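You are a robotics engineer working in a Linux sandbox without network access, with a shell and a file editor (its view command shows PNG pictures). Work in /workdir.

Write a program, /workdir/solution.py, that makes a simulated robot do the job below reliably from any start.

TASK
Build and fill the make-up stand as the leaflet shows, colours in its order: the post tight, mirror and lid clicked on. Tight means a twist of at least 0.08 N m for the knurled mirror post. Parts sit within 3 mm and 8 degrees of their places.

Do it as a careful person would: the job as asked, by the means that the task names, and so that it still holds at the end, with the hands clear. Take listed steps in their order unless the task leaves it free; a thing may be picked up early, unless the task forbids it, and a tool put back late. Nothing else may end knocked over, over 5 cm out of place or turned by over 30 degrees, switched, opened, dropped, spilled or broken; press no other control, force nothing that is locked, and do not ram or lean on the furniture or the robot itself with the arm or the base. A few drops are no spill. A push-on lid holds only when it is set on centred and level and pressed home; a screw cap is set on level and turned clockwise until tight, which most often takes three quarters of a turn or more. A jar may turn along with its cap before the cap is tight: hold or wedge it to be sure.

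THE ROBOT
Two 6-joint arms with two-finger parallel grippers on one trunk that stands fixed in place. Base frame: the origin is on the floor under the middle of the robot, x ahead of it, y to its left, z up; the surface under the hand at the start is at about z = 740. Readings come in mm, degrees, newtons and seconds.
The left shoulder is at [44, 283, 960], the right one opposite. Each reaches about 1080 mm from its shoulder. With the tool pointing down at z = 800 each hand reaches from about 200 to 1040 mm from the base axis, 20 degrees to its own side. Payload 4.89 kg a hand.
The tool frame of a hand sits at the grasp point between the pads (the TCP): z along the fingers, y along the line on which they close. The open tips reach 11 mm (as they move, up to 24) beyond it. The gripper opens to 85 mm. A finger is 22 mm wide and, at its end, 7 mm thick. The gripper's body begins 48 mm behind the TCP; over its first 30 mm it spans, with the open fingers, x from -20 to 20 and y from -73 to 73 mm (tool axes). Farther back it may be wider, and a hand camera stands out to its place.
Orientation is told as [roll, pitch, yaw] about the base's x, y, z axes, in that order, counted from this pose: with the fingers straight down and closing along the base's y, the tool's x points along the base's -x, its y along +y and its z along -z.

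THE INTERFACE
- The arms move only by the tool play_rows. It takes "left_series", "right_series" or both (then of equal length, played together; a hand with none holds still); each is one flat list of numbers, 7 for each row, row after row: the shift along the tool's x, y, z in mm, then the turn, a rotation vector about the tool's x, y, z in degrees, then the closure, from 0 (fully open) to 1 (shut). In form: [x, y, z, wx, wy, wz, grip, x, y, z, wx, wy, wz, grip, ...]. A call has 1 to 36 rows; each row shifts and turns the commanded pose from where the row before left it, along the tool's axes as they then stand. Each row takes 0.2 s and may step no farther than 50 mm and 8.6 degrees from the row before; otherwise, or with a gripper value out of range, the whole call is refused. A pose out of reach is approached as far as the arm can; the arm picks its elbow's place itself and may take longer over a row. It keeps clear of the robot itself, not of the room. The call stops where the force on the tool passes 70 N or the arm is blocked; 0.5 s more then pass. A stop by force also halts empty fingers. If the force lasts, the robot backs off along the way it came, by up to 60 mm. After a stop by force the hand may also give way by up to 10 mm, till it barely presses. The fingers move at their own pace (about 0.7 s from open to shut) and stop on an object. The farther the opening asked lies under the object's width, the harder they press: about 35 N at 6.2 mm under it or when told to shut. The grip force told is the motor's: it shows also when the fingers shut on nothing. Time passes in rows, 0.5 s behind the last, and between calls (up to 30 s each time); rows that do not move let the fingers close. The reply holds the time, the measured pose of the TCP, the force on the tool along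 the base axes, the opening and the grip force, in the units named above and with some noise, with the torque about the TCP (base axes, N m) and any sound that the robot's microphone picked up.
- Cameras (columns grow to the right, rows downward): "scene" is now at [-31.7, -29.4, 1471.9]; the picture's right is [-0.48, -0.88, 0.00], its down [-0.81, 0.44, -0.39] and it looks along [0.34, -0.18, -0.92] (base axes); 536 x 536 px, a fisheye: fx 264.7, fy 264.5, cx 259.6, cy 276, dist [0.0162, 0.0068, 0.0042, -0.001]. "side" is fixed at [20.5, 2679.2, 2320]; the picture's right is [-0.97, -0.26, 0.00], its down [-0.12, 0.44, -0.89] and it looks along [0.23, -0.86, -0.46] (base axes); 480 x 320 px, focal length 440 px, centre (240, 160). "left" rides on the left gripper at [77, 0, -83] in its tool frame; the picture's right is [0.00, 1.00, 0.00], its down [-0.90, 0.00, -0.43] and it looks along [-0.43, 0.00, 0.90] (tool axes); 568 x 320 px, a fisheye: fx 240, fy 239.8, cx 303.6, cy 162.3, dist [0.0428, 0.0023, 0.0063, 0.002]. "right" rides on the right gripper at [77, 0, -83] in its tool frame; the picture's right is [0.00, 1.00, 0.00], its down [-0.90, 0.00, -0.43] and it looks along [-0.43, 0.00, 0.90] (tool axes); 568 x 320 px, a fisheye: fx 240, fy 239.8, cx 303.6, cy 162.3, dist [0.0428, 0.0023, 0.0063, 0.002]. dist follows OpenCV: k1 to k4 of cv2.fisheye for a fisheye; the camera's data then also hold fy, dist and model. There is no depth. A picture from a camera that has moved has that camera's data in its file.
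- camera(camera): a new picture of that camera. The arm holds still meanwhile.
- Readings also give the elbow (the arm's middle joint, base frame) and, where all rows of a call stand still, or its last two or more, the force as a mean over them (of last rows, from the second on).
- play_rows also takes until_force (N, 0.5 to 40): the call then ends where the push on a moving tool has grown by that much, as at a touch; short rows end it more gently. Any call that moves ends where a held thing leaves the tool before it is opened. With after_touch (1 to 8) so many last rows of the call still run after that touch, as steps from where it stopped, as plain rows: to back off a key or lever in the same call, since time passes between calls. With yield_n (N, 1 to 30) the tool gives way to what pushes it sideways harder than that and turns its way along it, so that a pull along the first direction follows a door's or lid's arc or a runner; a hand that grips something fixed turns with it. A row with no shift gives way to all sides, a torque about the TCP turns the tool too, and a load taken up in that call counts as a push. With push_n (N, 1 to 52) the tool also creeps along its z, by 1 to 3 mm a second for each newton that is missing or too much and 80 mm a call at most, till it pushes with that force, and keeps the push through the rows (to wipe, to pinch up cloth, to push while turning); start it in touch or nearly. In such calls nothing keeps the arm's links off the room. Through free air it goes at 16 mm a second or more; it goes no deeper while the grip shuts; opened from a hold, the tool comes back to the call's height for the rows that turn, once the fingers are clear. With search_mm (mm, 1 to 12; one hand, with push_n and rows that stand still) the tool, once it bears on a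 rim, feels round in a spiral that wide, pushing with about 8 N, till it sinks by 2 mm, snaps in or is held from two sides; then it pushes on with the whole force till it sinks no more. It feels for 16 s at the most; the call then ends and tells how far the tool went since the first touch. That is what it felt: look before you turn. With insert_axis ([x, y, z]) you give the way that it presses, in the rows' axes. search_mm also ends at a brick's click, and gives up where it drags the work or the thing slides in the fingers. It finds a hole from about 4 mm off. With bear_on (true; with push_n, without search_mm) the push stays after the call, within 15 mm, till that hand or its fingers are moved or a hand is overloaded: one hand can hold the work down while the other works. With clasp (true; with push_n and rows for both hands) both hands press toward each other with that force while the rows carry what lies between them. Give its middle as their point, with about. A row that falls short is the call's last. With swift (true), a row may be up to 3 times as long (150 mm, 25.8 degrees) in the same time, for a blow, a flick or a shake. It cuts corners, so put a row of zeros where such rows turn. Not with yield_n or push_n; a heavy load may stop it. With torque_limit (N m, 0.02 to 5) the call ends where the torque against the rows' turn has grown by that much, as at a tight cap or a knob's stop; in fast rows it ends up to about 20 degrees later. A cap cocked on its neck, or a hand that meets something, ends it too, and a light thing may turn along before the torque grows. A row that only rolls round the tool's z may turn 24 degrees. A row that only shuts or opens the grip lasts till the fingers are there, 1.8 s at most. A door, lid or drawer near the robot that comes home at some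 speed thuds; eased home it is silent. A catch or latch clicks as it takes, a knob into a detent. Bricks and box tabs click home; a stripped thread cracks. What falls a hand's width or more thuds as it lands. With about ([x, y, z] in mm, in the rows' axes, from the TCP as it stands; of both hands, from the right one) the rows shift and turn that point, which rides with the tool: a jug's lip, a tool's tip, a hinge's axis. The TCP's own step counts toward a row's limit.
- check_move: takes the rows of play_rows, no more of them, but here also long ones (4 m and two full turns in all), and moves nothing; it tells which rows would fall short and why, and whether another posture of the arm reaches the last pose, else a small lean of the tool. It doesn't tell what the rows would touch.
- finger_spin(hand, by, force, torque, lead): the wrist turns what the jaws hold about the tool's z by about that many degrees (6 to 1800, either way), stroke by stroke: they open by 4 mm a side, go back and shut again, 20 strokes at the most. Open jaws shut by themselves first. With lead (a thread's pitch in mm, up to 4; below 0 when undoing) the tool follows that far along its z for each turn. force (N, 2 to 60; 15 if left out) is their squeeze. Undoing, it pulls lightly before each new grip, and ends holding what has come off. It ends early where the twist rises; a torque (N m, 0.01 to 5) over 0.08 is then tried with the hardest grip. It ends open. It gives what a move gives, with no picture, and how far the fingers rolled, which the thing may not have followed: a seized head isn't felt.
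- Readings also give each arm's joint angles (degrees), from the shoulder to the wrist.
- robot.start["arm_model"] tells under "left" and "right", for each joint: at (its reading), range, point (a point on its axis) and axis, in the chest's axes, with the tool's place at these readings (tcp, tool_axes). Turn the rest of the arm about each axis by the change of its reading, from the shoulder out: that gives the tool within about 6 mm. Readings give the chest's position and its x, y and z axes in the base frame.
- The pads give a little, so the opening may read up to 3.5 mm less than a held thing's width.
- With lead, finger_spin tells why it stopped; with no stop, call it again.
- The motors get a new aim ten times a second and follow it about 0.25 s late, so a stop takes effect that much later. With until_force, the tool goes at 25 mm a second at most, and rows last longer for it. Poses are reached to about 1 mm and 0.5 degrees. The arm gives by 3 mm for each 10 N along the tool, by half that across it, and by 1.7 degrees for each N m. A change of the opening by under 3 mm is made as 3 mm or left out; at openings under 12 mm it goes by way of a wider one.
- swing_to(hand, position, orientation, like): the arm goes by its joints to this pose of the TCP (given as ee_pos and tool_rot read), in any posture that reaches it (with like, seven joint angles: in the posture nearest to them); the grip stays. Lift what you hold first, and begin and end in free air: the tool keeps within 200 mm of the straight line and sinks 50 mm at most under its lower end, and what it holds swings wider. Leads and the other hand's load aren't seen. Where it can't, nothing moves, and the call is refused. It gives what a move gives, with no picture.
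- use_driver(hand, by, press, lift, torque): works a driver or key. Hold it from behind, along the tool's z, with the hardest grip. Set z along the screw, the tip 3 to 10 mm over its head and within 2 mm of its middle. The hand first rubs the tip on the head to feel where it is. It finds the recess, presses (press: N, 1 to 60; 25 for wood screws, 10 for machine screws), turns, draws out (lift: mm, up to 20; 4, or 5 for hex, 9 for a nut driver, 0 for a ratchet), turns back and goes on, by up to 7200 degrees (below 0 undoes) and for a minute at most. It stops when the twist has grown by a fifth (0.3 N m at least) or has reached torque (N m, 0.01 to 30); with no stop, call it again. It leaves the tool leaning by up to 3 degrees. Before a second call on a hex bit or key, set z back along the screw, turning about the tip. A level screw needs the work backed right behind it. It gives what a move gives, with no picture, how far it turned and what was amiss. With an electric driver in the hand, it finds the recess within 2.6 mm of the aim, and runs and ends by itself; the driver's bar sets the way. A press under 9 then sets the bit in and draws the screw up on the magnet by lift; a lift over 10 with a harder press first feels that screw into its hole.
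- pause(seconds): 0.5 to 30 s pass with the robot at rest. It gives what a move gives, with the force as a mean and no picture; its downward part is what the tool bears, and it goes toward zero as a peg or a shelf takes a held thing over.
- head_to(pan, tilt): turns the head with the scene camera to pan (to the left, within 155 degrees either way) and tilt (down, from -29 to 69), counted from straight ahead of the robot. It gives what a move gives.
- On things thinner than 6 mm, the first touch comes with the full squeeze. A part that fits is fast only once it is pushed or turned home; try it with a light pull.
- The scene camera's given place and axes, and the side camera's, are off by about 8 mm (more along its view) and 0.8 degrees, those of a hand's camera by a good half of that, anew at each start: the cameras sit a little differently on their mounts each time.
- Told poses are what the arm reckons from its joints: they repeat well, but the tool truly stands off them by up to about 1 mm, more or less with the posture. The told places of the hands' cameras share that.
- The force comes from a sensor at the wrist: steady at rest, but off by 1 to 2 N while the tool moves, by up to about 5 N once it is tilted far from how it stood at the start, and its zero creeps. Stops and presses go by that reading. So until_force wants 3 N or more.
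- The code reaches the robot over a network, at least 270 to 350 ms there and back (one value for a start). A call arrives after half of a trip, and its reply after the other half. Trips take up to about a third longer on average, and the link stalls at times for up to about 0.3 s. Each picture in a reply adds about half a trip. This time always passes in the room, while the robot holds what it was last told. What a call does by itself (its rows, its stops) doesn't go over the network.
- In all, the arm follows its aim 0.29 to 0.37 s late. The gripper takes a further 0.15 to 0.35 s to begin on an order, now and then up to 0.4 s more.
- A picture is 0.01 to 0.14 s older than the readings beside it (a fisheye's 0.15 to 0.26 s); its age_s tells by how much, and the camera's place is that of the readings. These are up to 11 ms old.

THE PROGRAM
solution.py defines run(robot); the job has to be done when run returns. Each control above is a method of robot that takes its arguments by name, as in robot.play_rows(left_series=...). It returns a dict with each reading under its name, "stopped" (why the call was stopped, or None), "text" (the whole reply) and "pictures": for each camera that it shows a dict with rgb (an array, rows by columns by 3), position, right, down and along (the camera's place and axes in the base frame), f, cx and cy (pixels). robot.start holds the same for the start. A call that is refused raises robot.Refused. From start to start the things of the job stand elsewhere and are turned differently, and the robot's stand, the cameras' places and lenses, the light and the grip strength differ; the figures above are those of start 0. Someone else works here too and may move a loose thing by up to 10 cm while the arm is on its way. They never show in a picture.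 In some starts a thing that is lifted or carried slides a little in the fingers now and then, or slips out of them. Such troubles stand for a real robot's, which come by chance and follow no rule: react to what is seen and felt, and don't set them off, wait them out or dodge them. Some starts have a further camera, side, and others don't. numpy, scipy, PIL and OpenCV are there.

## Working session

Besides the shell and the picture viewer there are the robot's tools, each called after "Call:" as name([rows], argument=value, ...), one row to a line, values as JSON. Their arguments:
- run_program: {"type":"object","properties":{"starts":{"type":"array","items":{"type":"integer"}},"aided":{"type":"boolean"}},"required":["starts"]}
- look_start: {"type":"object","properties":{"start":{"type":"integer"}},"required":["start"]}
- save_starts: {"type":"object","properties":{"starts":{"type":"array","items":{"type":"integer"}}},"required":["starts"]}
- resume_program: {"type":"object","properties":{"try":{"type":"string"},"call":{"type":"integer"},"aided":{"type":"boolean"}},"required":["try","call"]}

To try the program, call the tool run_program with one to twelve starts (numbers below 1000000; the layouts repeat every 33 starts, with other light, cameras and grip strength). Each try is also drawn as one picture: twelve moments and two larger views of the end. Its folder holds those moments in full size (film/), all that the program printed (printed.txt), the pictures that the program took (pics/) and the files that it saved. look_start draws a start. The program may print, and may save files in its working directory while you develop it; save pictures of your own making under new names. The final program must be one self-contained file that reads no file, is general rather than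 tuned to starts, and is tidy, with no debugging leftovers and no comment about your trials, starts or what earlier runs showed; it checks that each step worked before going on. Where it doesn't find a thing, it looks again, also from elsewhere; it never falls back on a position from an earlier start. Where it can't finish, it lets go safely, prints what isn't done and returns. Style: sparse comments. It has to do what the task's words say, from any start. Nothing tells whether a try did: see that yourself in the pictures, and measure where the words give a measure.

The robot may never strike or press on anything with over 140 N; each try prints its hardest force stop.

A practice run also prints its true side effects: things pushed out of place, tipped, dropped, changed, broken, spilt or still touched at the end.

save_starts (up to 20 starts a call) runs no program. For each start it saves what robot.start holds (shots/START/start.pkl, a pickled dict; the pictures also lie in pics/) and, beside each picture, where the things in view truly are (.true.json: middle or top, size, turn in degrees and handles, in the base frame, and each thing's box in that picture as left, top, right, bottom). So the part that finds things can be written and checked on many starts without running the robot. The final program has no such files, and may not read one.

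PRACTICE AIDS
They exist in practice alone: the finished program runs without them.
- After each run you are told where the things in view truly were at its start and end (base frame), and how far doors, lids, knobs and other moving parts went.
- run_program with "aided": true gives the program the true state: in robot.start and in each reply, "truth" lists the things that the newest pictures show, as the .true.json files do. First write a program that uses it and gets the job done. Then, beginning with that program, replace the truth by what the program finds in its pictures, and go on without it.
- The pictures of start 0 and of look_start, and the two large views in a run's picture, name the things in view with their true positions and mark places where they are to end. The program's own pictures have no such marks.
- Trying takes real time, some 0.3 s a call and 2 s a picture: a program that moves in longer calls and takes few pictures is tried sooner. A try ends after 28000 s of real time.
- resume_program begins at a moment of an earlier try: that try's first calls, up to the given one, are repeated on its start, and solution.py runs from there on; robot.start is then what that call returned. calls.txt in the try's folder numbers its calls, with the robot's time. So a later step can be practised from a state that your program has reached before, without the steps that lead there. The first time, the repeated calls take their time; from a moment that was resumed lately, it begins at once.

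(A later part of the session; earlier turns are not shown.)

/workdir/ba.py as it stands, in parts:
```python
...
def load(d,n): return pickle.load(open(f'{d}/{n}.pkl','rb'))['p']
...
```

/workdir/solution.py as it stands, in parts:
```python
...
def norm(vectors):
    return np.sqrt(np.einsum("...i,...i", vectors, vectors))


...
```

```bash
cd /workdir; python - <<'E'
import glob,cv2,numpy as np,json
T=[]
for i in (312,320,323,343,346,414):
    f=glob.glob(f'runs/040_start306/pics/{i:03d}_*.png')[0]
    im=cv2.imread(f)[70:290,230:376];im=cv2.resize((255*(im/255)**.8).astype('u1'),None,fx=2.9,fy=2.9,interpolation=cv2.INTER_CUBIC);cv2.putText(im,str(i),(4,14),0,.5,(255,0,0),1);T.append(im)
cv2.imwrite('/tmp/m.png',np.vstack([np.hstack(T[i:i+3]) for i in (0,3)]))
for i in (312,320,323,343,346,361,406,414,417,432,435,450):
    j=json.load(open(glob.glob(f'runs/040_start306/pics/{i:03d}_*.json')[0]));r,d,a=(np.array(j[k]) for k in ('right','down','along'))
    z=.9*a-.43*d;x=-.43*a-.9*d;z/=np.linalg.norm(z);x/=np.linalg.norm(x)
    print(i,'tcp',(np.array(j['position'])-77*x+83*z).round(1),'z',z.round(2),'x',x.round(2))
E
grep -n "^IN_HAND\|^SETTLED\|^FLAT" solution.py; sed -n '/def track/,/def look_round/p' solution.py
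```

```text
312 tcp [791.9 288.4 895.5] z [ 0.   -0.01 -1.  ] x [-0.97 -0.22  0.  ]
320 tcp [844.5  53.9 959.3] z [-0. -0. -1.] x [-0.03 -1.    0.  ]
323 tcp [844.6  53.8 942.2] z [-0. -0. -1.] x [-0.03 -1.    0.  ]
343 tcp [843.6  53.3 958. ] z [ 0.01 -0.   -1.  ] x [-0.04 -1.    0.  ]
346 tcp [843.8  53.3 941.1] z [ 0.01 -0.   -1.  ] x [-0.04 -1.    0.  ]
361 tcp [843.   54.4 966.3] z [-0. -0. -1.] x [-0.04 -1.    0.  ]
406 tcp [842.9  90.7 965.4] z [-0.02 -0.08 -1.  ] x [-0.14  0.99 -0.08]
414 tcp [843.1  60.  955. ] z [-0.02 -0.5  -0.86] x [-0.04 -0.86  0.5 ]
417 tcp [844.3  58.9 940.9] z [-0.02 -0.5  -0.86] x [-0.03 -0.86  0.5 ]
432 tcp [844.2  59.2 958.8] z [-0.02 -0.5  -0.86] x [-0.03 -0.86  0.5 ]
435 tcp [844.4  60.1 941.8] z [-0.02 -0.5  -0.86] x [-0.03 -0.86  0.5 ]
450 tcp [845.   60.3 950.4] z [-0.02 -0.5  -0.87] x [-0.04 -0.86  0.5 ]
512:FLAT = (30, 30, 0.001, 0.001, 0.001, 20)
515:SETTLED = (2, 2, 1.5, 2, 2, 2)
516:IN_HAND = (0.4, 1.5, 0.5, 0.3, 0.3, 0.5)
    def track(self, thing, view):
        """Brings a thing's pose up to date from a close view, and gives how well its edges then show."""
        before = thing.at
        self.put(thing, best_nudge(view, self.scene(), self.group(thing)) @ before)
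        rating, seen = self.refine(thing, [view], NEARBY, (4, 2, 2)), thing.at
        if rating < 0.55:
            self.locate(thing, [view], (thing.centre, 130))
            elsewhere = support([view], self.scene(), self.group(thing))
            if elsewhere > rating + 0.08:
                rating, seen = elsewhere, thing.at
        self.put(thing, aligned(thing, seen, before))
        return rating

    def locate_in_hand(self, thing, view):
        """Finds how a held thing has slid and swung between the pads."""
        tool, before, rated = view.hand.at, thing.at, []
        pads = tool @ pose(12 * Z)
        if kind(thing) == "divider":
            return fit([view], self.scene(), [([thing], pads, (0.1, 1.5, 0.1, 0.1, 0.1, 0.3))], (3, 2))
        sinking = [unit(down * (1, 0, 1)) for down in (-pads[2, :3], -(thing.taken_from @ inv(before) @ pads)[2, :3])]
        slide, way, swing = (a.ravel() for a in np.meshgrid(np.arange(-9, 31, 1.5), (0, 1), np.arange(-75, 76, 3)))
        poses = pads @ pose(slide[:, None] * np.array(sinking)[way], rot(swing[:, None] * Y)) @ inv(pads) @ before
        evidence = self.evidence(thing, [view])
        doubt = 0.002 * (np.abs(slide) + np.abs(swing)) + 0.07 * (swing != 0) + 0.06 * (slide < 0)
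        scores = evidence.score(poses) - doubt
        chosen = [*np.flatnonzero((swing == 0) & (way == 0) & (slide % 3 == 0)), *np.argsort(-scores)[:30:3]]
        for i in chosen:
            thing.at = poses[i]
            fit([view], self.scene(), [([thing], pads, IN_HAND)], (3, 2))
            edges = support([view], self.scene(), [thing])
            rated.append((edges + 0.2 * scores[i] - doubt[i] + 0.05 * (slide[i] == swing[i] == 0), thing.at, i))
        _, thing.at, i = max(rated, key=lambda entry: entry[0])

    def calibrate(self, views, reaches):
        mounts = list({id(view.mount): view.mount for view in views}.values())
        fit(views, self.scene(), [self.freedom(t) for t in self.scene(*self.carrier)], reaches, mounts)

    def read_leaflet(self, views):
        """Reads the colour order of both rows off the leaflet's plan, and notes where the leaflet stands."""
        places = np.stack(np.meshgrid(np.arange(930, 1200, 6), np.arange(-500, 400, 6), TABLE), -1).reshape(-1, 3)
        poses = pose(places, rot(-90 * Z) @ rot(60 * X))
        marks = [(x, y, 0) for x in (-56, -30, 0, 30, 56) for y in (20, 47, 74)]
        marks += [(x, y, 0) for x in (-70, 70) for y in (25, 47, 70)] + [(x, y, 0) for x in (-40, 0, 40) for y in (6, 88)]
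        marks, brown, count = apply(poses, marks), 0, 0.5
        for view in views:
            u, v = view.cells(marks)
            count = count + ~view.hidden[v, u]
            brown = brown + np.clip(view.image[..., 0] - view.image[..., 2], 0, 0.3)[v, u] * ~view.hidden[v, u]
        contrast = (brown / count) @ np.repeat([1 / 15, -1 / 12], [15, 12])
        plan, orders = Thing("plan", PLAN, poses[contrast.argmax()]), {}
        fit(views, self.scene() + [plan], [([plan], pose(plan.centre), (20, 20, 2, 0.1, 1, 5))], (6, 4, 2, 2))
        for row, y in ROWS.items():
            spots = apply(plan.at, [(PLAN_SCALE * x, 47 + PLAN_SCALE * y, 0) for x in COLUMNS])
            seen = np.log([view.sample(view.project(spots)).clip(0) + 0.1 for view in views])
            misfit = {order: (seen - np.log(np.array([PALETTE[hue][1] for hue in order]) + 0.1)).std(1).mean(1).min()
                      for order in itertools.permutations(HUES)}
            orders[row] = min(misfit, key=misfit.get)
            if misfit[orders[row]] > 0.25:
                raise Trouble("the leaflet can't be read")
        self.fixtures = [Thing("leaflet", LEAFLET, plan.at),
                         Thing("carton", CARTON, standing(self.table.front + Table.DEPTH + 5, 0))]
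        return orders


# ---------------------------------------------------------------- arms

LIMITS = np.array([(-170, 170), (-95, 112), (2, 164), (-66, 273), (16, 135), (-171, 171)])
SAG = 16  # room kept under a carried thing, which may slide down in the fingers


def tool_pose(position, yaw=0.0, pitch=0.0):
    return pose(position, rot(yaw * Z) @ rot(pitch * Y) @ DOWN)


def backwards(tools):
    """The way on which a hand comes and goes: as near to straight up as the pads allow."""
    return unit(Z - tools[..., :3, 1] * tools[..., 2, 1, None])


@functools.cache
def hand_points(width):
    """Points on the gripper, each with the radius that it stands for."""
    shape, tip = hand_shape(width), tip_reach(width)
    fine, coarse = shape.skin(4)[0], shape.skin(14)[0]
    fine, coarse = fine[fine[:, 2] > tip - 25], coarse[coarse[:, 2] <= tip - 25]
    return np.vstack([fine, coarse]), np.r_[np.zeros(len(fine)), np.minimum((tip - 25 - coarse[:, 2]) / 6 + 1, 7)]


class Arm:
    def __init__(self, robot, side, world):
        self.robot, self.side, self.world, self.reading = robot, side, world, robot.start
        self.shoulder = np.array([60, 420 * SIDES[side], 960])
        self.flange = np.array([-X, -SIDES[side] * Z, -SIDES[side] * Y])
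        self.aim, self.opening, self.mount = self.at, min(85.0, self.width), np.eye(4)
        self.rest = tool_pose((450, 520 * SIDES[side], 1050))
        self.held = self.grasp = self.other = self.upset = self.tint = None
        self.heard, self.barred = "", []

    @property
    def at(self):
        turn = Rotation.from_euler("xyz", self.reading[self.side + "_tool_rot"], degrees=True)
        return pose(self.reading[self.side + "_ee_pos"], turn.as_matrix() @ DOWN)

    @property
    def width(self):
        return float(np.clip(self.reading[self.side + "_width"], 0, 85))

    @property
    def hand(self):
        return Thing("hand", hand_shape(round(self.width)), self.at)

    @property
    def force(self):
        return np.array(self.reading[self.side + "_force"])

    def posture(self, tools):
        """Joint angles, the reach to spare, and points along the wrist and forearm."""
        s, wrist = SIDES[self.side], tools[:, :3, 3] - 242 * tools[:, :3, 2] - self.shoulder
        heading = np.arctan2(wrist[:, 1], wrist[:, 0]) + s * np.arcsin(np.minimum(134 / norm(wrist[:, :2]), 1))
        plane = rot(np.degrees(heading)[:, None] * Z)
        local = np.swapaxes(plane, 1, 2) @ tools[:, :3, :3] @ self.flange
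        lean, roll = np.arctan2(s * local[:, 0, 1], s * local[:, 2, 1]), np.arctan2(s * local[:, 1, 0], -s * local[:, 1, 2])
        out, across = plane[:, :, 0], plane[:, :, 1]
        knuckle = wrist - 100 * (np.cos(lean)[:, None] * out - np.sin(lean)[:, None] * Z)
        x, z = (knuckle * out).sum(1), knuckle[:, 2]
        bend = np.arccos(np.clip((x * x + z * z - 425 ** 2 - 392 ** 2) / (2 * 425 * 392), -1, 1))
        lift = np.arctan2(x, z) - np.arctan2(392 * np.sin(bend), 425 + 392 * np.cos(bend))
        joints = np.degrees(np.c_[heading, lift, bend, lift + bend - lean, np.arccos(np.clip(local[:, 1, 1], -1, 1)), roll])
        end, elbow = x[:, None] * out + z[:, None] * Z, 425 * (np.sin(lift)[:, None] * out + np.cos(lift)[:, None] * Z)
        links = [wrist + 70 * tools[:, :3, 2], wrist, knuckle, knuckle + 30 * s * -across, (knuckle + end) / 2]
        links += [end + share * (elbow - end) for share in (0, 0.2, 0.4, 0.7)]
        spare = np.where(((joints > LIMITS[:, 0]) & (joints < LIMITS[:, 1])).all(1), 817 - np.hypot(x, z), -99)
        return joints, spare, np.stack(links, 1) + self.shoulder

    def spare(self, tools):
        return self.posture(tools.reshape(-1, 4, 4))[1].reshape(tools.shape[:-2])

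    def body(self, tools, width):
        points, radii = hand_points(round(width))
        links = self.posture(tools)[2]
        return np.hstack([apply(tools, points), links]), np.r_[radii, np.full(links.shape[1], 62.0)]

    def room(self, tools, width, things, **options):
        rooms = batched(lambda part: clearance(*self.body(part, width), things, **options), tools.reshape(-1, 4, 4), 200)
        return rooms.reshape(tools.shape[:-2])

    def obstacles(self, *without):
        return self.world.scene(self.held, *without) + self.world.fixtures + [self.other.hand]

    def call(self, control, **arguments):
        try:
            self.reading = getattr(self.robot, control)(**arguments)
        except self.robot.Refused as refusal:
            self.aim = self.at
            raise Trouble(f"{control} was refused: {refusal}") from None
        if self.reading["stopped"] or control == "finger_spin" or "push_n" in arguments:
            self.aim = self.at
        self.heard += "".join(line for line in self.reading["text"].splitlines() if line.startswith("heard"))
        if self.held:
            self.held.at = self.at @ inv(self.grasp)
            if "left the tool" in (self.reading["stopped"] or "") or self.width < 1.5:
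                thing, self.held = self.held, None
                self.world.lose(thing)
                raise Trouble(f"the {thing.name} slipped out of the fingers")
        return self.reading["stopped"]

    def play(self, tools, **options):
        """Runs through the poses, a row each, and tells whether it was stopped. Shifts count in whole tenths."""
        tools = through(self.aim, tools, 48, 8.3)
        for i in range(0, len(tools), 36):
            start, rows = self.aim, []
            for tool in tools[i:i + 36]:
                step = inv(self.aim) @ tool
                shift, turn = step[:3, 3].round(1), turn_of(step[:3, :3]).round(2)
                self.aim = self.aim @ pose(shift, rot(turn))
                rows += [*shift.tolist(), *turn.tolist(), 1 - self.opening / 85]
            line, straight = unit((self.aim - start)[:3, 3]), np.allclose(start[:3, :3], self.aim[:3, :3], atol=0.01)
            axes, stopped = self.aim[:3, :3], self.call("play_rows", **{self.side + "_series": rows}, **options)
            if stopped:
                if straight and "row's line" in stopped:
                    self.aim = pose(start[:3, 3] + line * (line @ (self.at - start)[:3, 3]), axes)
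                return True
        return False

    def go(self, tool, step=40, turn_step=8, **options):
        return self.play(between(self.aim, tool, step, turn_step), **options)

    def bear_down(self, tools, **options):
        self.play(tools, insert_axis=(-Z @ self.aim[:3, :3]).tolist(), **options)

    def settle(self, tool):
        """Goes to a pose nearby, and makes up for what the hand falls short of it."""
        for target in range(3):
            miss = (tool - self.at)[:3, 3]
            if target and norm(miss * (1, 1, 0.6)) < 0.5 or self.go(
                    shifted(self.aim, 0.7 * miss) if target else tool, step=2, until_force=7):
                return

    def follow(self, tools, wary=0):
        """Runs through poses in free air; so near to the last one, it goes slowly and stops at a touch."""
        def miss():
            return norm((self.at - tools[-1])[:3, 3])
        tools = np.concatenate([tools, tools[-1:]])
        near = norm((tools - tools[-1])[:, :3, 3]) < wary
        fast, slow = np.split(tools, [np.argmax(near) if wary else len(tools)])
        stopped = len(fast) and self.play(fast) or len(slow) and self.play(slow, until_force=10)
        if not stopped and miss() > 1.6:
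            stopped = self.play(tools[[-1, -1]])
        if not stopped and 1.6 < miss() < 15:
            self.aim = self.at
            stopped = self.go(tools[-1], step=3)
        if stopped or miss() > 4 or norm(turn_of(self.at[:3, :3].T @ tools[-1][:3, :3])) > 2.5:
            self.aim = self.at
            if stopped:
                self.upset = self.at[:3, 3]
                raise Trouble(f"the {self.side} hand met something")
            raise NoWay(f"the {self.side} arm fell short")

    def back_off(self, distance):
        self.follow(between(self.aim, self.within_reach(shifted(self.aim, distance * backwards(self.aim))), 8, 8))

    def grip(self, opening):
        self.opening = float(np.clip(opening, 0, 85))
        self.play(self.aim[None].copy())

    def release(self, opening):
        self.held = None
        self.grip(opening)

    def path_room(self, tools):
        room = self.room(tools, max(self.width, self.opening), self.obstacles())
        if self.held:
            points = apply(tools @ inv(self.grasp), self.held.shape.skin(5)[0])
            sag = np.clip(norm((tools - self.aim)[:, :2, 3]) - 3, 0, SAG)
            points = np.hstack([points, points - sag[:, None, None] * Z])
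            room = np.minimum(room, clearance(points, np.zeros(points.shape[1]), self.obstacles()))
        return room

    def sweep(self, start, end, bulge):
        """Poses from start to end in which the wrist's joints turn evenly, drawn in where they would be out of reach."""
        ends, shift = self.posture(np.array([start, end]))[0], (end - start)[:3, 3]
        count = 1 + int(max(np.hypot(norm(shift), 3 * bulge) / (25 if self.held else 45),
                            norm(turn_of(start[:3, :3].T @ end[:3, :3])) / 5.5, np.abs(ends[1] - ends[0])[4:].max() / 7))
        share = np.arange(1, count + 1)[:, None] / count
        places = start[:3, 3] + share * shift + bulge * np.sin(np.pi * share) * unit(np.cross(shift, Z))
        heading, lift, bend, pitch, tilt, roll = (ends[0] + share * (ends[1] - ends[0])).T[..., None]
        wrist = rot((lift + bend - pitch) * Y) @ rot(SIDES[self.side] * tilt * X) @ rot(roll * Y) @ self.flange.T
        for _ in range(3):
            tools = self.within_reach(pose(places, rot(heading * Z) @ wrist))
            heading = self.posture(tools)[0][:, :1]
        return np.concatenate([tools[:-1], end[None]])

    def route(self, target, least=-1):
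        """The lowest clear way to a pose that has at least so much room: up, across and down. Loads go round what is tall."""
< truncated lines 270-901 >
...TE), base, 30)
        self.seats = {things[name]: seat for name, seat in seats.items()}

    @staticmethod
    def steepest(thing):
        return 5 if kind(thing) == "post" else 35

    def fittings(self):
        """For each part and grasp, the tool poses on the base that put it in among the parts before it."""
        base, fittings = self.world.base, {}
        stand = [Thing(base.name, base.shape, standing(0, 0))]
        for thing, seat in self.seats.items():
            at, fittings[thing] = stand[0 if seat.anchor is base else -1].at @ seat.offset, []
            for grasp in grasps_of(thing):
                if angle(grasp.tool[:3, 2], -Z) < self.steepest(thing) and grasp.cost < 1.2:
                    tools = at @ turns_of(thing) @ grasp.tool
                    points, radii = hand_points(round(grasp.width + LEAVE_GAP))
                    clear = clearance(apply(tools, points), radii, stand) > 1.5
                    fittings[thing].append((grasp, inv(stand[0].at) @ tools[clear]))
            stand.append(Thing(thing.name, thing.shape, at))
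        return fittings

    def fitters(self, thing):
        """The arms that can reach a part's place."""
        tools = self.world.base.at @ np.concatenate([tools for _, tools in self.fittings[thing]])
        return [arm for arm in self.arms if effort(arm, tools).min() < np.inf]

    def make_room(self, carrier, needs):
        for _ in range(6):
            site, blockers = best_site(self.world, self.arms, carrier, needs)
            if np.allclose(site, carrier.at):
                return
            way = [Thing(carrier.name, carrier.shape, at) for at in between(carrier.at, site, 30, 10)]
            for blocker in blockers:
                if not self.restage(blocker, self.arms, keep_out=way):
                    raise Trouble(f"the {blocker.name} can't be moved out of the way")
            self.slide(carrier, site)

    def arrange(self):
        """Slides the rack and the base, where that is needed, to where the arms can work on them."""
        world, arms, parts = self.world, self.arms, self.undone()
        if self.holder():
            self.put_down(self.holder())
        for part in parts:
            if part.at is None:
                self.recover(part)
        racked = [thing for thing in parts if world.carrier.get(thing) is world.rack]
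        if racked:
            before = world.rack.at
            tools = [thing.at @ np.concatenate([turns_of(thing) @ grasp.tool for grasp, _ in self.fittings[thing]])
                     for thing in racked]
            self.make_room(world.rack, [(inv(before) @ poses, dict.fromkeys(arms, 0)) for poses in tools])
            if self.rack_home is None and not np.allclose(before, world.rack.at):
                self.rack_home = before
        needs = []
        for thing in parts:
            ways = {arm: [tools for grasp, tools in self.fittings[thing]
                          if hold_costs(arm, thing, thing.at, grasp).min() < np.inf] for arm in arms}
            if thing in racked and any(ways.values()):
                taker = max(arms, key=lambda arm: len(ways[arm]))
                needs.append((np.concatenate(ways[taker]), {taker: 0, taker.other: np.inf}))
            else:
                needs.append((np.concatenate([tools for _, tools in self.fittings[thing]]),
                              {arm: 0 if ways[arm] else 3 for arm in arms}))
        self.make_room(world.base, needs)

    def lay_downs(self, arm, thing, keep_out):
        """Poses in the open at which an arm can let go of a thing: upright, any way up, and just over the table."""
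        users, rests = self.fitters(thing) or self.arms, RESTS[kind(thing)]
        for tilts, rise in ((0,), 0), (rests, 0), (rests, 5):
            yield from (shifted(at, rise * Z) for at in stagings(self.world, thing, tilts, users, keep_out, arm))

    def put_down(self, arm, keep_out=()):
        """Frees a hand by setting what it holds on the table, and sees how that has come to rest."""
        thing = arm.held
        for at in self.lay_downs(arm, thing, keep_out):
            with contextlib.suppress(NoWay):
                self.place(arm, Seat(at))
            if not arm.held:
                return self.find(thing, [at])
        raise Trouble(f"there is no place to put the {thing.name} down")

    def takings(self, thing):
        return sorted((way for arm in self.arms for way in holds(arm, thing, thing.at)), key=lambda way: way.cost)

    def restage(self, thing, users, goal=None, keep_out=()):
        """Moves a thing to where, and turns it to how, one of the users can take it on to the goal; tells if it could."""
        def onward(at):
            return goal is None or plan(users, thing, at, goal, self.steepest(thing))

        def carry(at):
            way = plan(self.arms, thing, thing.at, at)
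            if way:
                self.pick(thing, way)
                self.place(way.arm, Seat(at))
            return way

        takings = self.takings(thing)
        if not takings:
            return False
        upright = list(itertools.islice(filter(onward, stagings(self.world, thing, (0,), users, keep_out)), 4))
        if any(map(carry, upright)):
            return True
        if upright and is_round(thing) and kind(thing) != "lid":
            for at in stagings(self.world, thing, (max(RESTS[kind(thing)][:2]),), users, keep_out):
                if plan(self.arms, thing, at, upright[0]) and carry(at):
                    return True
        for at, giver in itertools.product([goal][:goal is not None] + upright[:1], self.arms):
            handover = plan_handover(giver, thing, at, self.steepest(thing))
            if handover:
                self.hand_over(thing, *handover)
                if at is not goal:
                    self.place(giver.other, Seat(at))
                return True
        for way in takings[:6]:
            if any(hold_costs(way.arm, thing, at, way.grasp, STEEPEST).min() < np.inf
                   for at in self.lay_downs(way.arm, thing, keep_out)):
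                self.pick(thing, way)
                self.put_down(way.arm, keep_out)
                return True
        return False

    def crowd(self, thing, at, distance):
        """The parts that could be taken away from round a pose of a thing and from over it, the nearest first."""
        points, undone = apply(shifted(at, np.outer((0, 25, 50), Z)), thing.shape.skin(12)[0]), self.undone()
        gaps = {other: other.distance(points).min() for other in self.seats if other is not thing and other.at is not None
                and (other in undone or kind(other) in ("cup", "polish", "lipstick"))}
        return [other for other in sorted(gaps, key=gaps.get) if gaps[other] < distance]

    def clear_around(self, thing):
        """Moves other parts away till the hand has room to take a part and to put it in its place."""
        goal, earlier = self.seats[thing].at, list(self.seats)[:list(self.seats).index(thing)]
        keep_out = [Thing("spot", Shape(rod("table", 90, (0, 1))), standing(*at[:2, 3])) for at in (thing.at, goal)]
        if self.takings(thing):
            others = [other for other in self.crowd(thing, goal, 90) if other not in earlier]
            if any(self.restage(other, self.arms, keep_out=keep_out) for other in others):
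                return
        else:
            crowd = self.crowd(thing, thing.at, 90)[:4]
            for count in range(1, len(crowd) + 1):
                with self.world.without(crowd[:count]):
                    helps = self.takings(thing)
                if helps and all(self.restage(other, self.arms, keep_out=keep_out) for other in crowd[:count]) and (
                        self.restage(thing, self.arms, keep_out=keep_out)):
                    return
        way = thing not in self.world.carrier and plan_drag(self.world, self.arms, thing)
        if way:
            self.drag(thing, *way)
        self.find(thing)
        raise Trouble(f"the {thing.name} can't be taken")

    def undone(self):
        return [thing for thing in self.seats if self.world.carrier.get(thing) is not self.world.base]

    def in_place(self, thing):
        goal = self.seats[thing].at
        offset = thing.centre - apply(goal, thing.shape.centre)
        jammed = kind(thing) == "divider" and offset[2] > 1.5
        return not jammed and norm(offset * (1, 1, 0.7)) < 2.6 and mismatch(thing, thing.at, goal)[1] < 6

    def sits(self, thing, views):
        """Whether the pictures show a part in its place."""
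        world, start, ideas = self.world, thing.at, []
        for rise in (0, 8, 16) if kind(thing) == "divider" else (0,):
            thing.at = shifted(start, rise * Z)
            ideas.append((world.refine(thing, views, SETTLED, (4, 3, 2)) - rise / 200, thing.at))
        edges, thing.at = max(ideas, key=lambda idea: idea[0])
        world.check_ends(thing, views)
        return edges + world.colour_score(thing, views) / 2 > 0.1 and self.in_place(thing)

    def approve(self, thing, views=()):
        """Counts a part as done if it is seen in its place, from all round if need be."""
        world, at = self.world, thing.at
        world.carrier[thing] = world.base
        if not (views and self.sits(thing, views)):
            thing.at = at
            views = self.look_round(thing.centre, 880) or views
            if not (views and world.refine(world.base, views) > FOUND and self.sits(thing, views)):
                self.find(thing, [thing.at])
                if not self.in_place(thing):
                    return
                world.carrier[thing] = world.base
        if kind(thing) in ("divider", "post", "mirror"):
            thing.at = aligned(thing, self.seats[thing].at, thing.at)

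    def recover(self, thing):
        """Finds a part that has fallen. One that has dropped neatly into its place may stay there."""
        seat = self.seats[thing]
        self.find(thing, [at for at in (thing.taken_from, seat.at) if at is not None])
        if thing is self.undone()[0] and not seat.catch and self.in_place(thing):
            self.approve(thing)

    def advance(self, thing):
        """Takes one step towards having a part in its place."""
        world, seat, arm, divider = self.world, self.seats[thing], self.holder(), kind(thing) == "divider"
        if arm and (arm.held is not thing or self.misses >= (1 if divider else 2)):
            self.misses = 0
            self.put_down(arm)
            return self.inspect(["divider"]) if divider else None  # one that jams may lift the others
        for part in self.undone():
            if part.at is None:
                return self.recover(part)
        if not arm:
            if any(self.restage(other, self.arms) for other in self.crowd(thing, seat.at, 2)):
                return
            way = plan(self.arms, thing, thing.at, seat.at, self.steepest(thing))
            if not way:
                return self.prepare(thing)
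            self.pick(thing, way)
            arm = way.arm
        try:
            self.place(arm, seat, self.steepest(thing))
        except NoWay:
            return self.put_down(arm) if arm.held else None
        view = arm.look()
        self.track(view, world.base)
        self.approve(thing, [] if divider else [view])

    def prepare(self, thing):
        """Does something about a part that no arm can take straight to its place."""
        racked, goal = self.world.carrier.get(thing) is self.world.rack, self.seats[thing]
        if racked or not self.fitters(thing):
            self.arrange()
            if plan(self.arms, thing, thing.at, goal.at, self.steepest(thing)):
                return
        if racked or not self.restage(thing, self.fitters(thing), goal.at):
            self.clear_around(thing)

    def persist(self, step, finished=None):
        """Repeats a step, whatever goes wrong in it, till it runs through or, if there is a test, till that is passed."""
        for arm in self.arms:
            arm.barred = []
        troubles = collections.Counter()
        for _ in range(30):
            if finished and finished():
                return
            try:
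                for arm in self.arms:
                    if arm.upset is not None:
                        self.reassess(arm)
                step()
                if not finished:
                    return
            except Exception as trouble:
                self.misses += not isinstance(trouble, Moved)
                self.withdraw()
                troubles[str(trouble)] += 1
                if troubles[str(trouble)] >= getattr(trouble, "patience", 3):
                    raise
        raise Trouble("a step keeps failing")

    def withdraw(self):
        for arm in self.arms:
            if arm.aim[2, 3] < TABLE + 200:
                with contextlib.suppress(Trouble):
                    arm.back_off(30)

    def inspect(self, kinds=("mirror", "cup", "pot", "lid", *ROWS)):
        """Looks once more at the parts that count as done. Without the long divider, nothing after it counts."""
        world, base = self.world, self.world.base
        views = self.look_round(apply(base.at, (0, FRAME_Y, 0)), 900)
        if views:
            world.refine(base, views)
        for thing in self.seats:
            if kind(thing) in kinds and thing not in self.undone():
                self.approve(thing, views)
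        if world.things["long divider"] in self.undone():
            world.carrier = {thing: carrier for thing, carrier in world.carrier.items() if carrier is not base}

    def build(self):
        world = self.world
        self.persist(self.take_stock)
        self.persist(self.arrange)
        for _ in range(3):
            for part in self.seats:
                self.persist(lambda: self.advance(self.undone()[0]), lambda: part not in self.undone())
            self.persist(self.inspect)
            if not self.undone():
                break
        if self.rack_home is not None:
            self.persist(lambda: self.slide(world.rack, self.rack_home),
                         lambda: mismatch(world.rack, world.rack.at, self.rack_home)[0] < 15)

    def leave(self):
        """Sets down whatever is still held and takes the hands away."""
        for arm in self.arms:
            with contextlib.suppress(Trouble):
                if arm.held:
                    self.put_down(arm)
            with contextlib.suppress(Trouble):
                if arm.held:
                    arm.go(shifted(arm.aim, -250 * Z), step=4, until_force=4)
                    arm.release(arm.width + LEAVE_GAP)
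                    arm.back_off(60)
                arm.park()


def run(robot):
    job = Job(robot)
    try:
        job.build()
    except Exception as trouble:
        print("Stopped:", trouble)
    job.leave()
    if job.undone() or not job.seats:
        print("Not done:", ", ".join(thing.name for thing in job.undone()) or "the whole stand")
```

View /tmp/m.png

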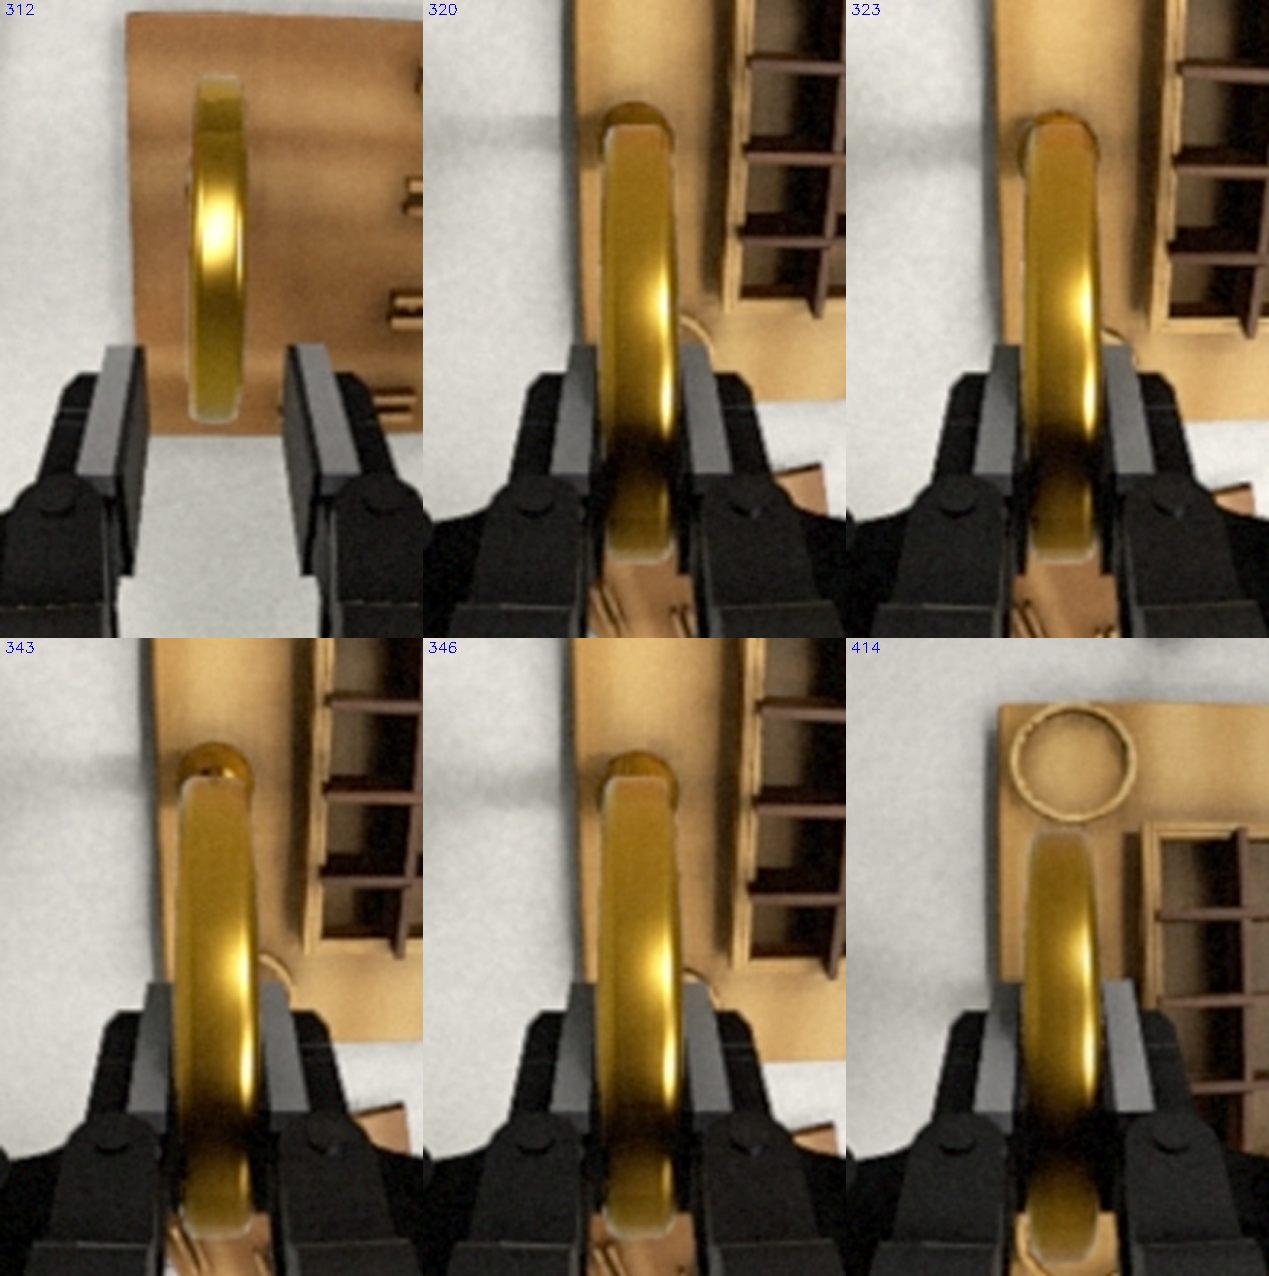

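```bash
cd /workdir; ls; cmp solution.py /tmp/final_v1.py && echo same; wc -l src/*.py; cat build.sh; grep -n "^def \|^class \|    def " src/f_job.py src/g_job.py
```

```text
__pycache__
allfake.sh
ba.py
bench.py
build.sh
cal20.npy
cal20r.npy
cam.py
camstat.py
cases.pkl
ch.py
clr.py
col.py
colours.pkl
colp.py
colq.py
colr.py
cols.py
cs.py
cv.py
dcol.py
dev.py
dh.py
dimfit.py
dims.py
dr.py
dv.py
dv2.py
dv3.py
e040.txt
ed.py
ends.py
fake.py
feat.py
fin.py
found.pkl
ih.py
ih2.py
ih3.py
jf.py
kin.py
lay.py
lg.sh
lib0.py
lib1.py
lint.py
lv.py
meas.py
mkcases.py
mkres.py
mktrack.py
mo.py
mont.py
mstat.py
mtr.py
offs.py
pal.py
pb.py
pics
rb.py
rc.py
res
runs
sb.py
seatstat.py
sh.py
shots
solution.py
src
start0
strip.py
strip2.py
sv.py
t1.py
t2.py
t3.py
t4.py
tb.py
tcases.pkl
texcal.pkl
texcal.py
tr.sh
truths.py
tv.py
wb.py
wp.py
x_div.py
x_div2.py
x_drop.py
x_exp.py
x_res.py
x_res2.py
same
   348 src/a_geom.py
   230 src/b_view.py
   465 src/c_find.py
   243 src/d_arm.py
   270 src/e_plan.py
   373 src/f_job.py
   352 src/g_job.py
  2281 total
#!/bin/bash
# build.sh [final] [extra files]: concatenates src into solution.py
cd /workdir
if [ "$1" = final ]; then cat src/[a-x]_*.py | grep -v '#D$' > solution.py
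else cat src/[a-x]_*.py "$@" > solution.py; fi
python -m py_compile solution.py && wc -l solution.py
src/f_job.py:11:class Worker:
src/f_job.py:12:    def __init__(self, robot):
src/f_job.py:17:    def holder(self):
src/f_job.py:20:    def survey(self):
src/f_job.py:30:    def look_round(self, spot, height, arm=None):
src/f_job.py:43:    def calibrate(self, arm):
src/f_job.py:53:    def overviews(self, thing):
src/f_job.py:64:    def find(self, thing, guesses=()):
src/f_job.py:91:    def review_carriers(self, views, spot):
src/f_job.py:96:    def review_parts(self, views, spot, *known):
src/f_job.py:110:    def reassess(self, arm):
src/f_job.py:120:    def track(self, view, thing):
src/f_job.py:124:        def shift():
src/f_job.py:133:    def watch(self, arm, thing):
src/f_job.py:144:    def close_on(self, arm, thing, grasp):
src/f_job.py:161:    def take_hold(self, thing, way):
src/f_job.py:184:    def pick(self, thing, way):
src/f_job.py:190:    def slide(self, carrier, site):
src/f_job.py:203:    def drag(self, thing, arm, tool, shift):
src/f_job.py:214:    def hand_over(self, thing, give, meeting, take):
src/f_job.py:234:    def sight(self, arm, seat):
src/f_job.py:245:    def hover(self, arm, seat, steepest):
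src/f_job.py:262:    def place(self, arm, seat, steepest=STEEPEST):
src/f_job.py:283:    def touch_down(self, arm, home, force=4):
src/f_job.py:290:    def sink(self, arm, home, limit):
src/f_job.py:297:    def wipe(self, arm, goal, stations):
src/f_job.py:313:    def straddle(self, arm, goal):
src/f_job.py:321:    def slot_in(self, arm, goal, crossing):
src/f_job.py:345:    def click(self, arm, steps):
src/f_job.py:355:    def push_home(self, arm, thing):
src/f_job.py:367:    def screw(self, arm):
src/g_job.py:5:class Job(Worker):
src/g_job.py:6:    def __init__(self, robot):
src/g_job.py:10:    def take_stock(self):
src/g_job.py:31:    def lay_out(self, orders):
src/g_job.py:48:    def steepest(thing):
src/g_job.py:52:    def fittings(self):
src/g_job.py:67:    def fitters(self, thing):
src/g_job.py:72:    def make_room(self, carrier, needs):
src/g_job.py:83:    def arrange(self):
src/g_job.py:111:    def lay_downs(self, arm, thing, keep_out):
src/g_job.py:117:    def put_down(self, arm, keep_out=()):
src/g_job.py:127:    def takings(self, thing):
src/g_job.py:130:    def restage(self, thing, users, goal=None, keep_out=()):
src/g_job.py:132:        def onward(at):
src/g_job.py:135:        def carry(at):
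src/g_job.py:167:    def crowd(self, thing, at, distance):
src/g_job.py:174:    def clear_around(self, thing):
src/g_job.py:196:    def undone(self):
src/g_job.py:199:    def in_place(self, thing):
src/g_job.py:205:    def sits(self, thing, views):
src/g_job.py:216:    def approve(self, thing, views=()):
src/g_job.py:231:    def recover(self, thing):
src/g_job.py:238:    def advance(self, thing):
src/g_job.py:264:    def prepare(self, thing):
src/g_job.py:274:    def persist(self, step, finished=None):
src/g_job.py:298:    def withdraw(self):
src/g_job.py:304:    def inspect(self, kinds=("mirror", "cup", "pot", "lid", *ROWS)):
src/g_job.py:316:    def build(self):
src/g_job.py:330:    def leave(self):
src/g_job.py:344:def run(robot):
```

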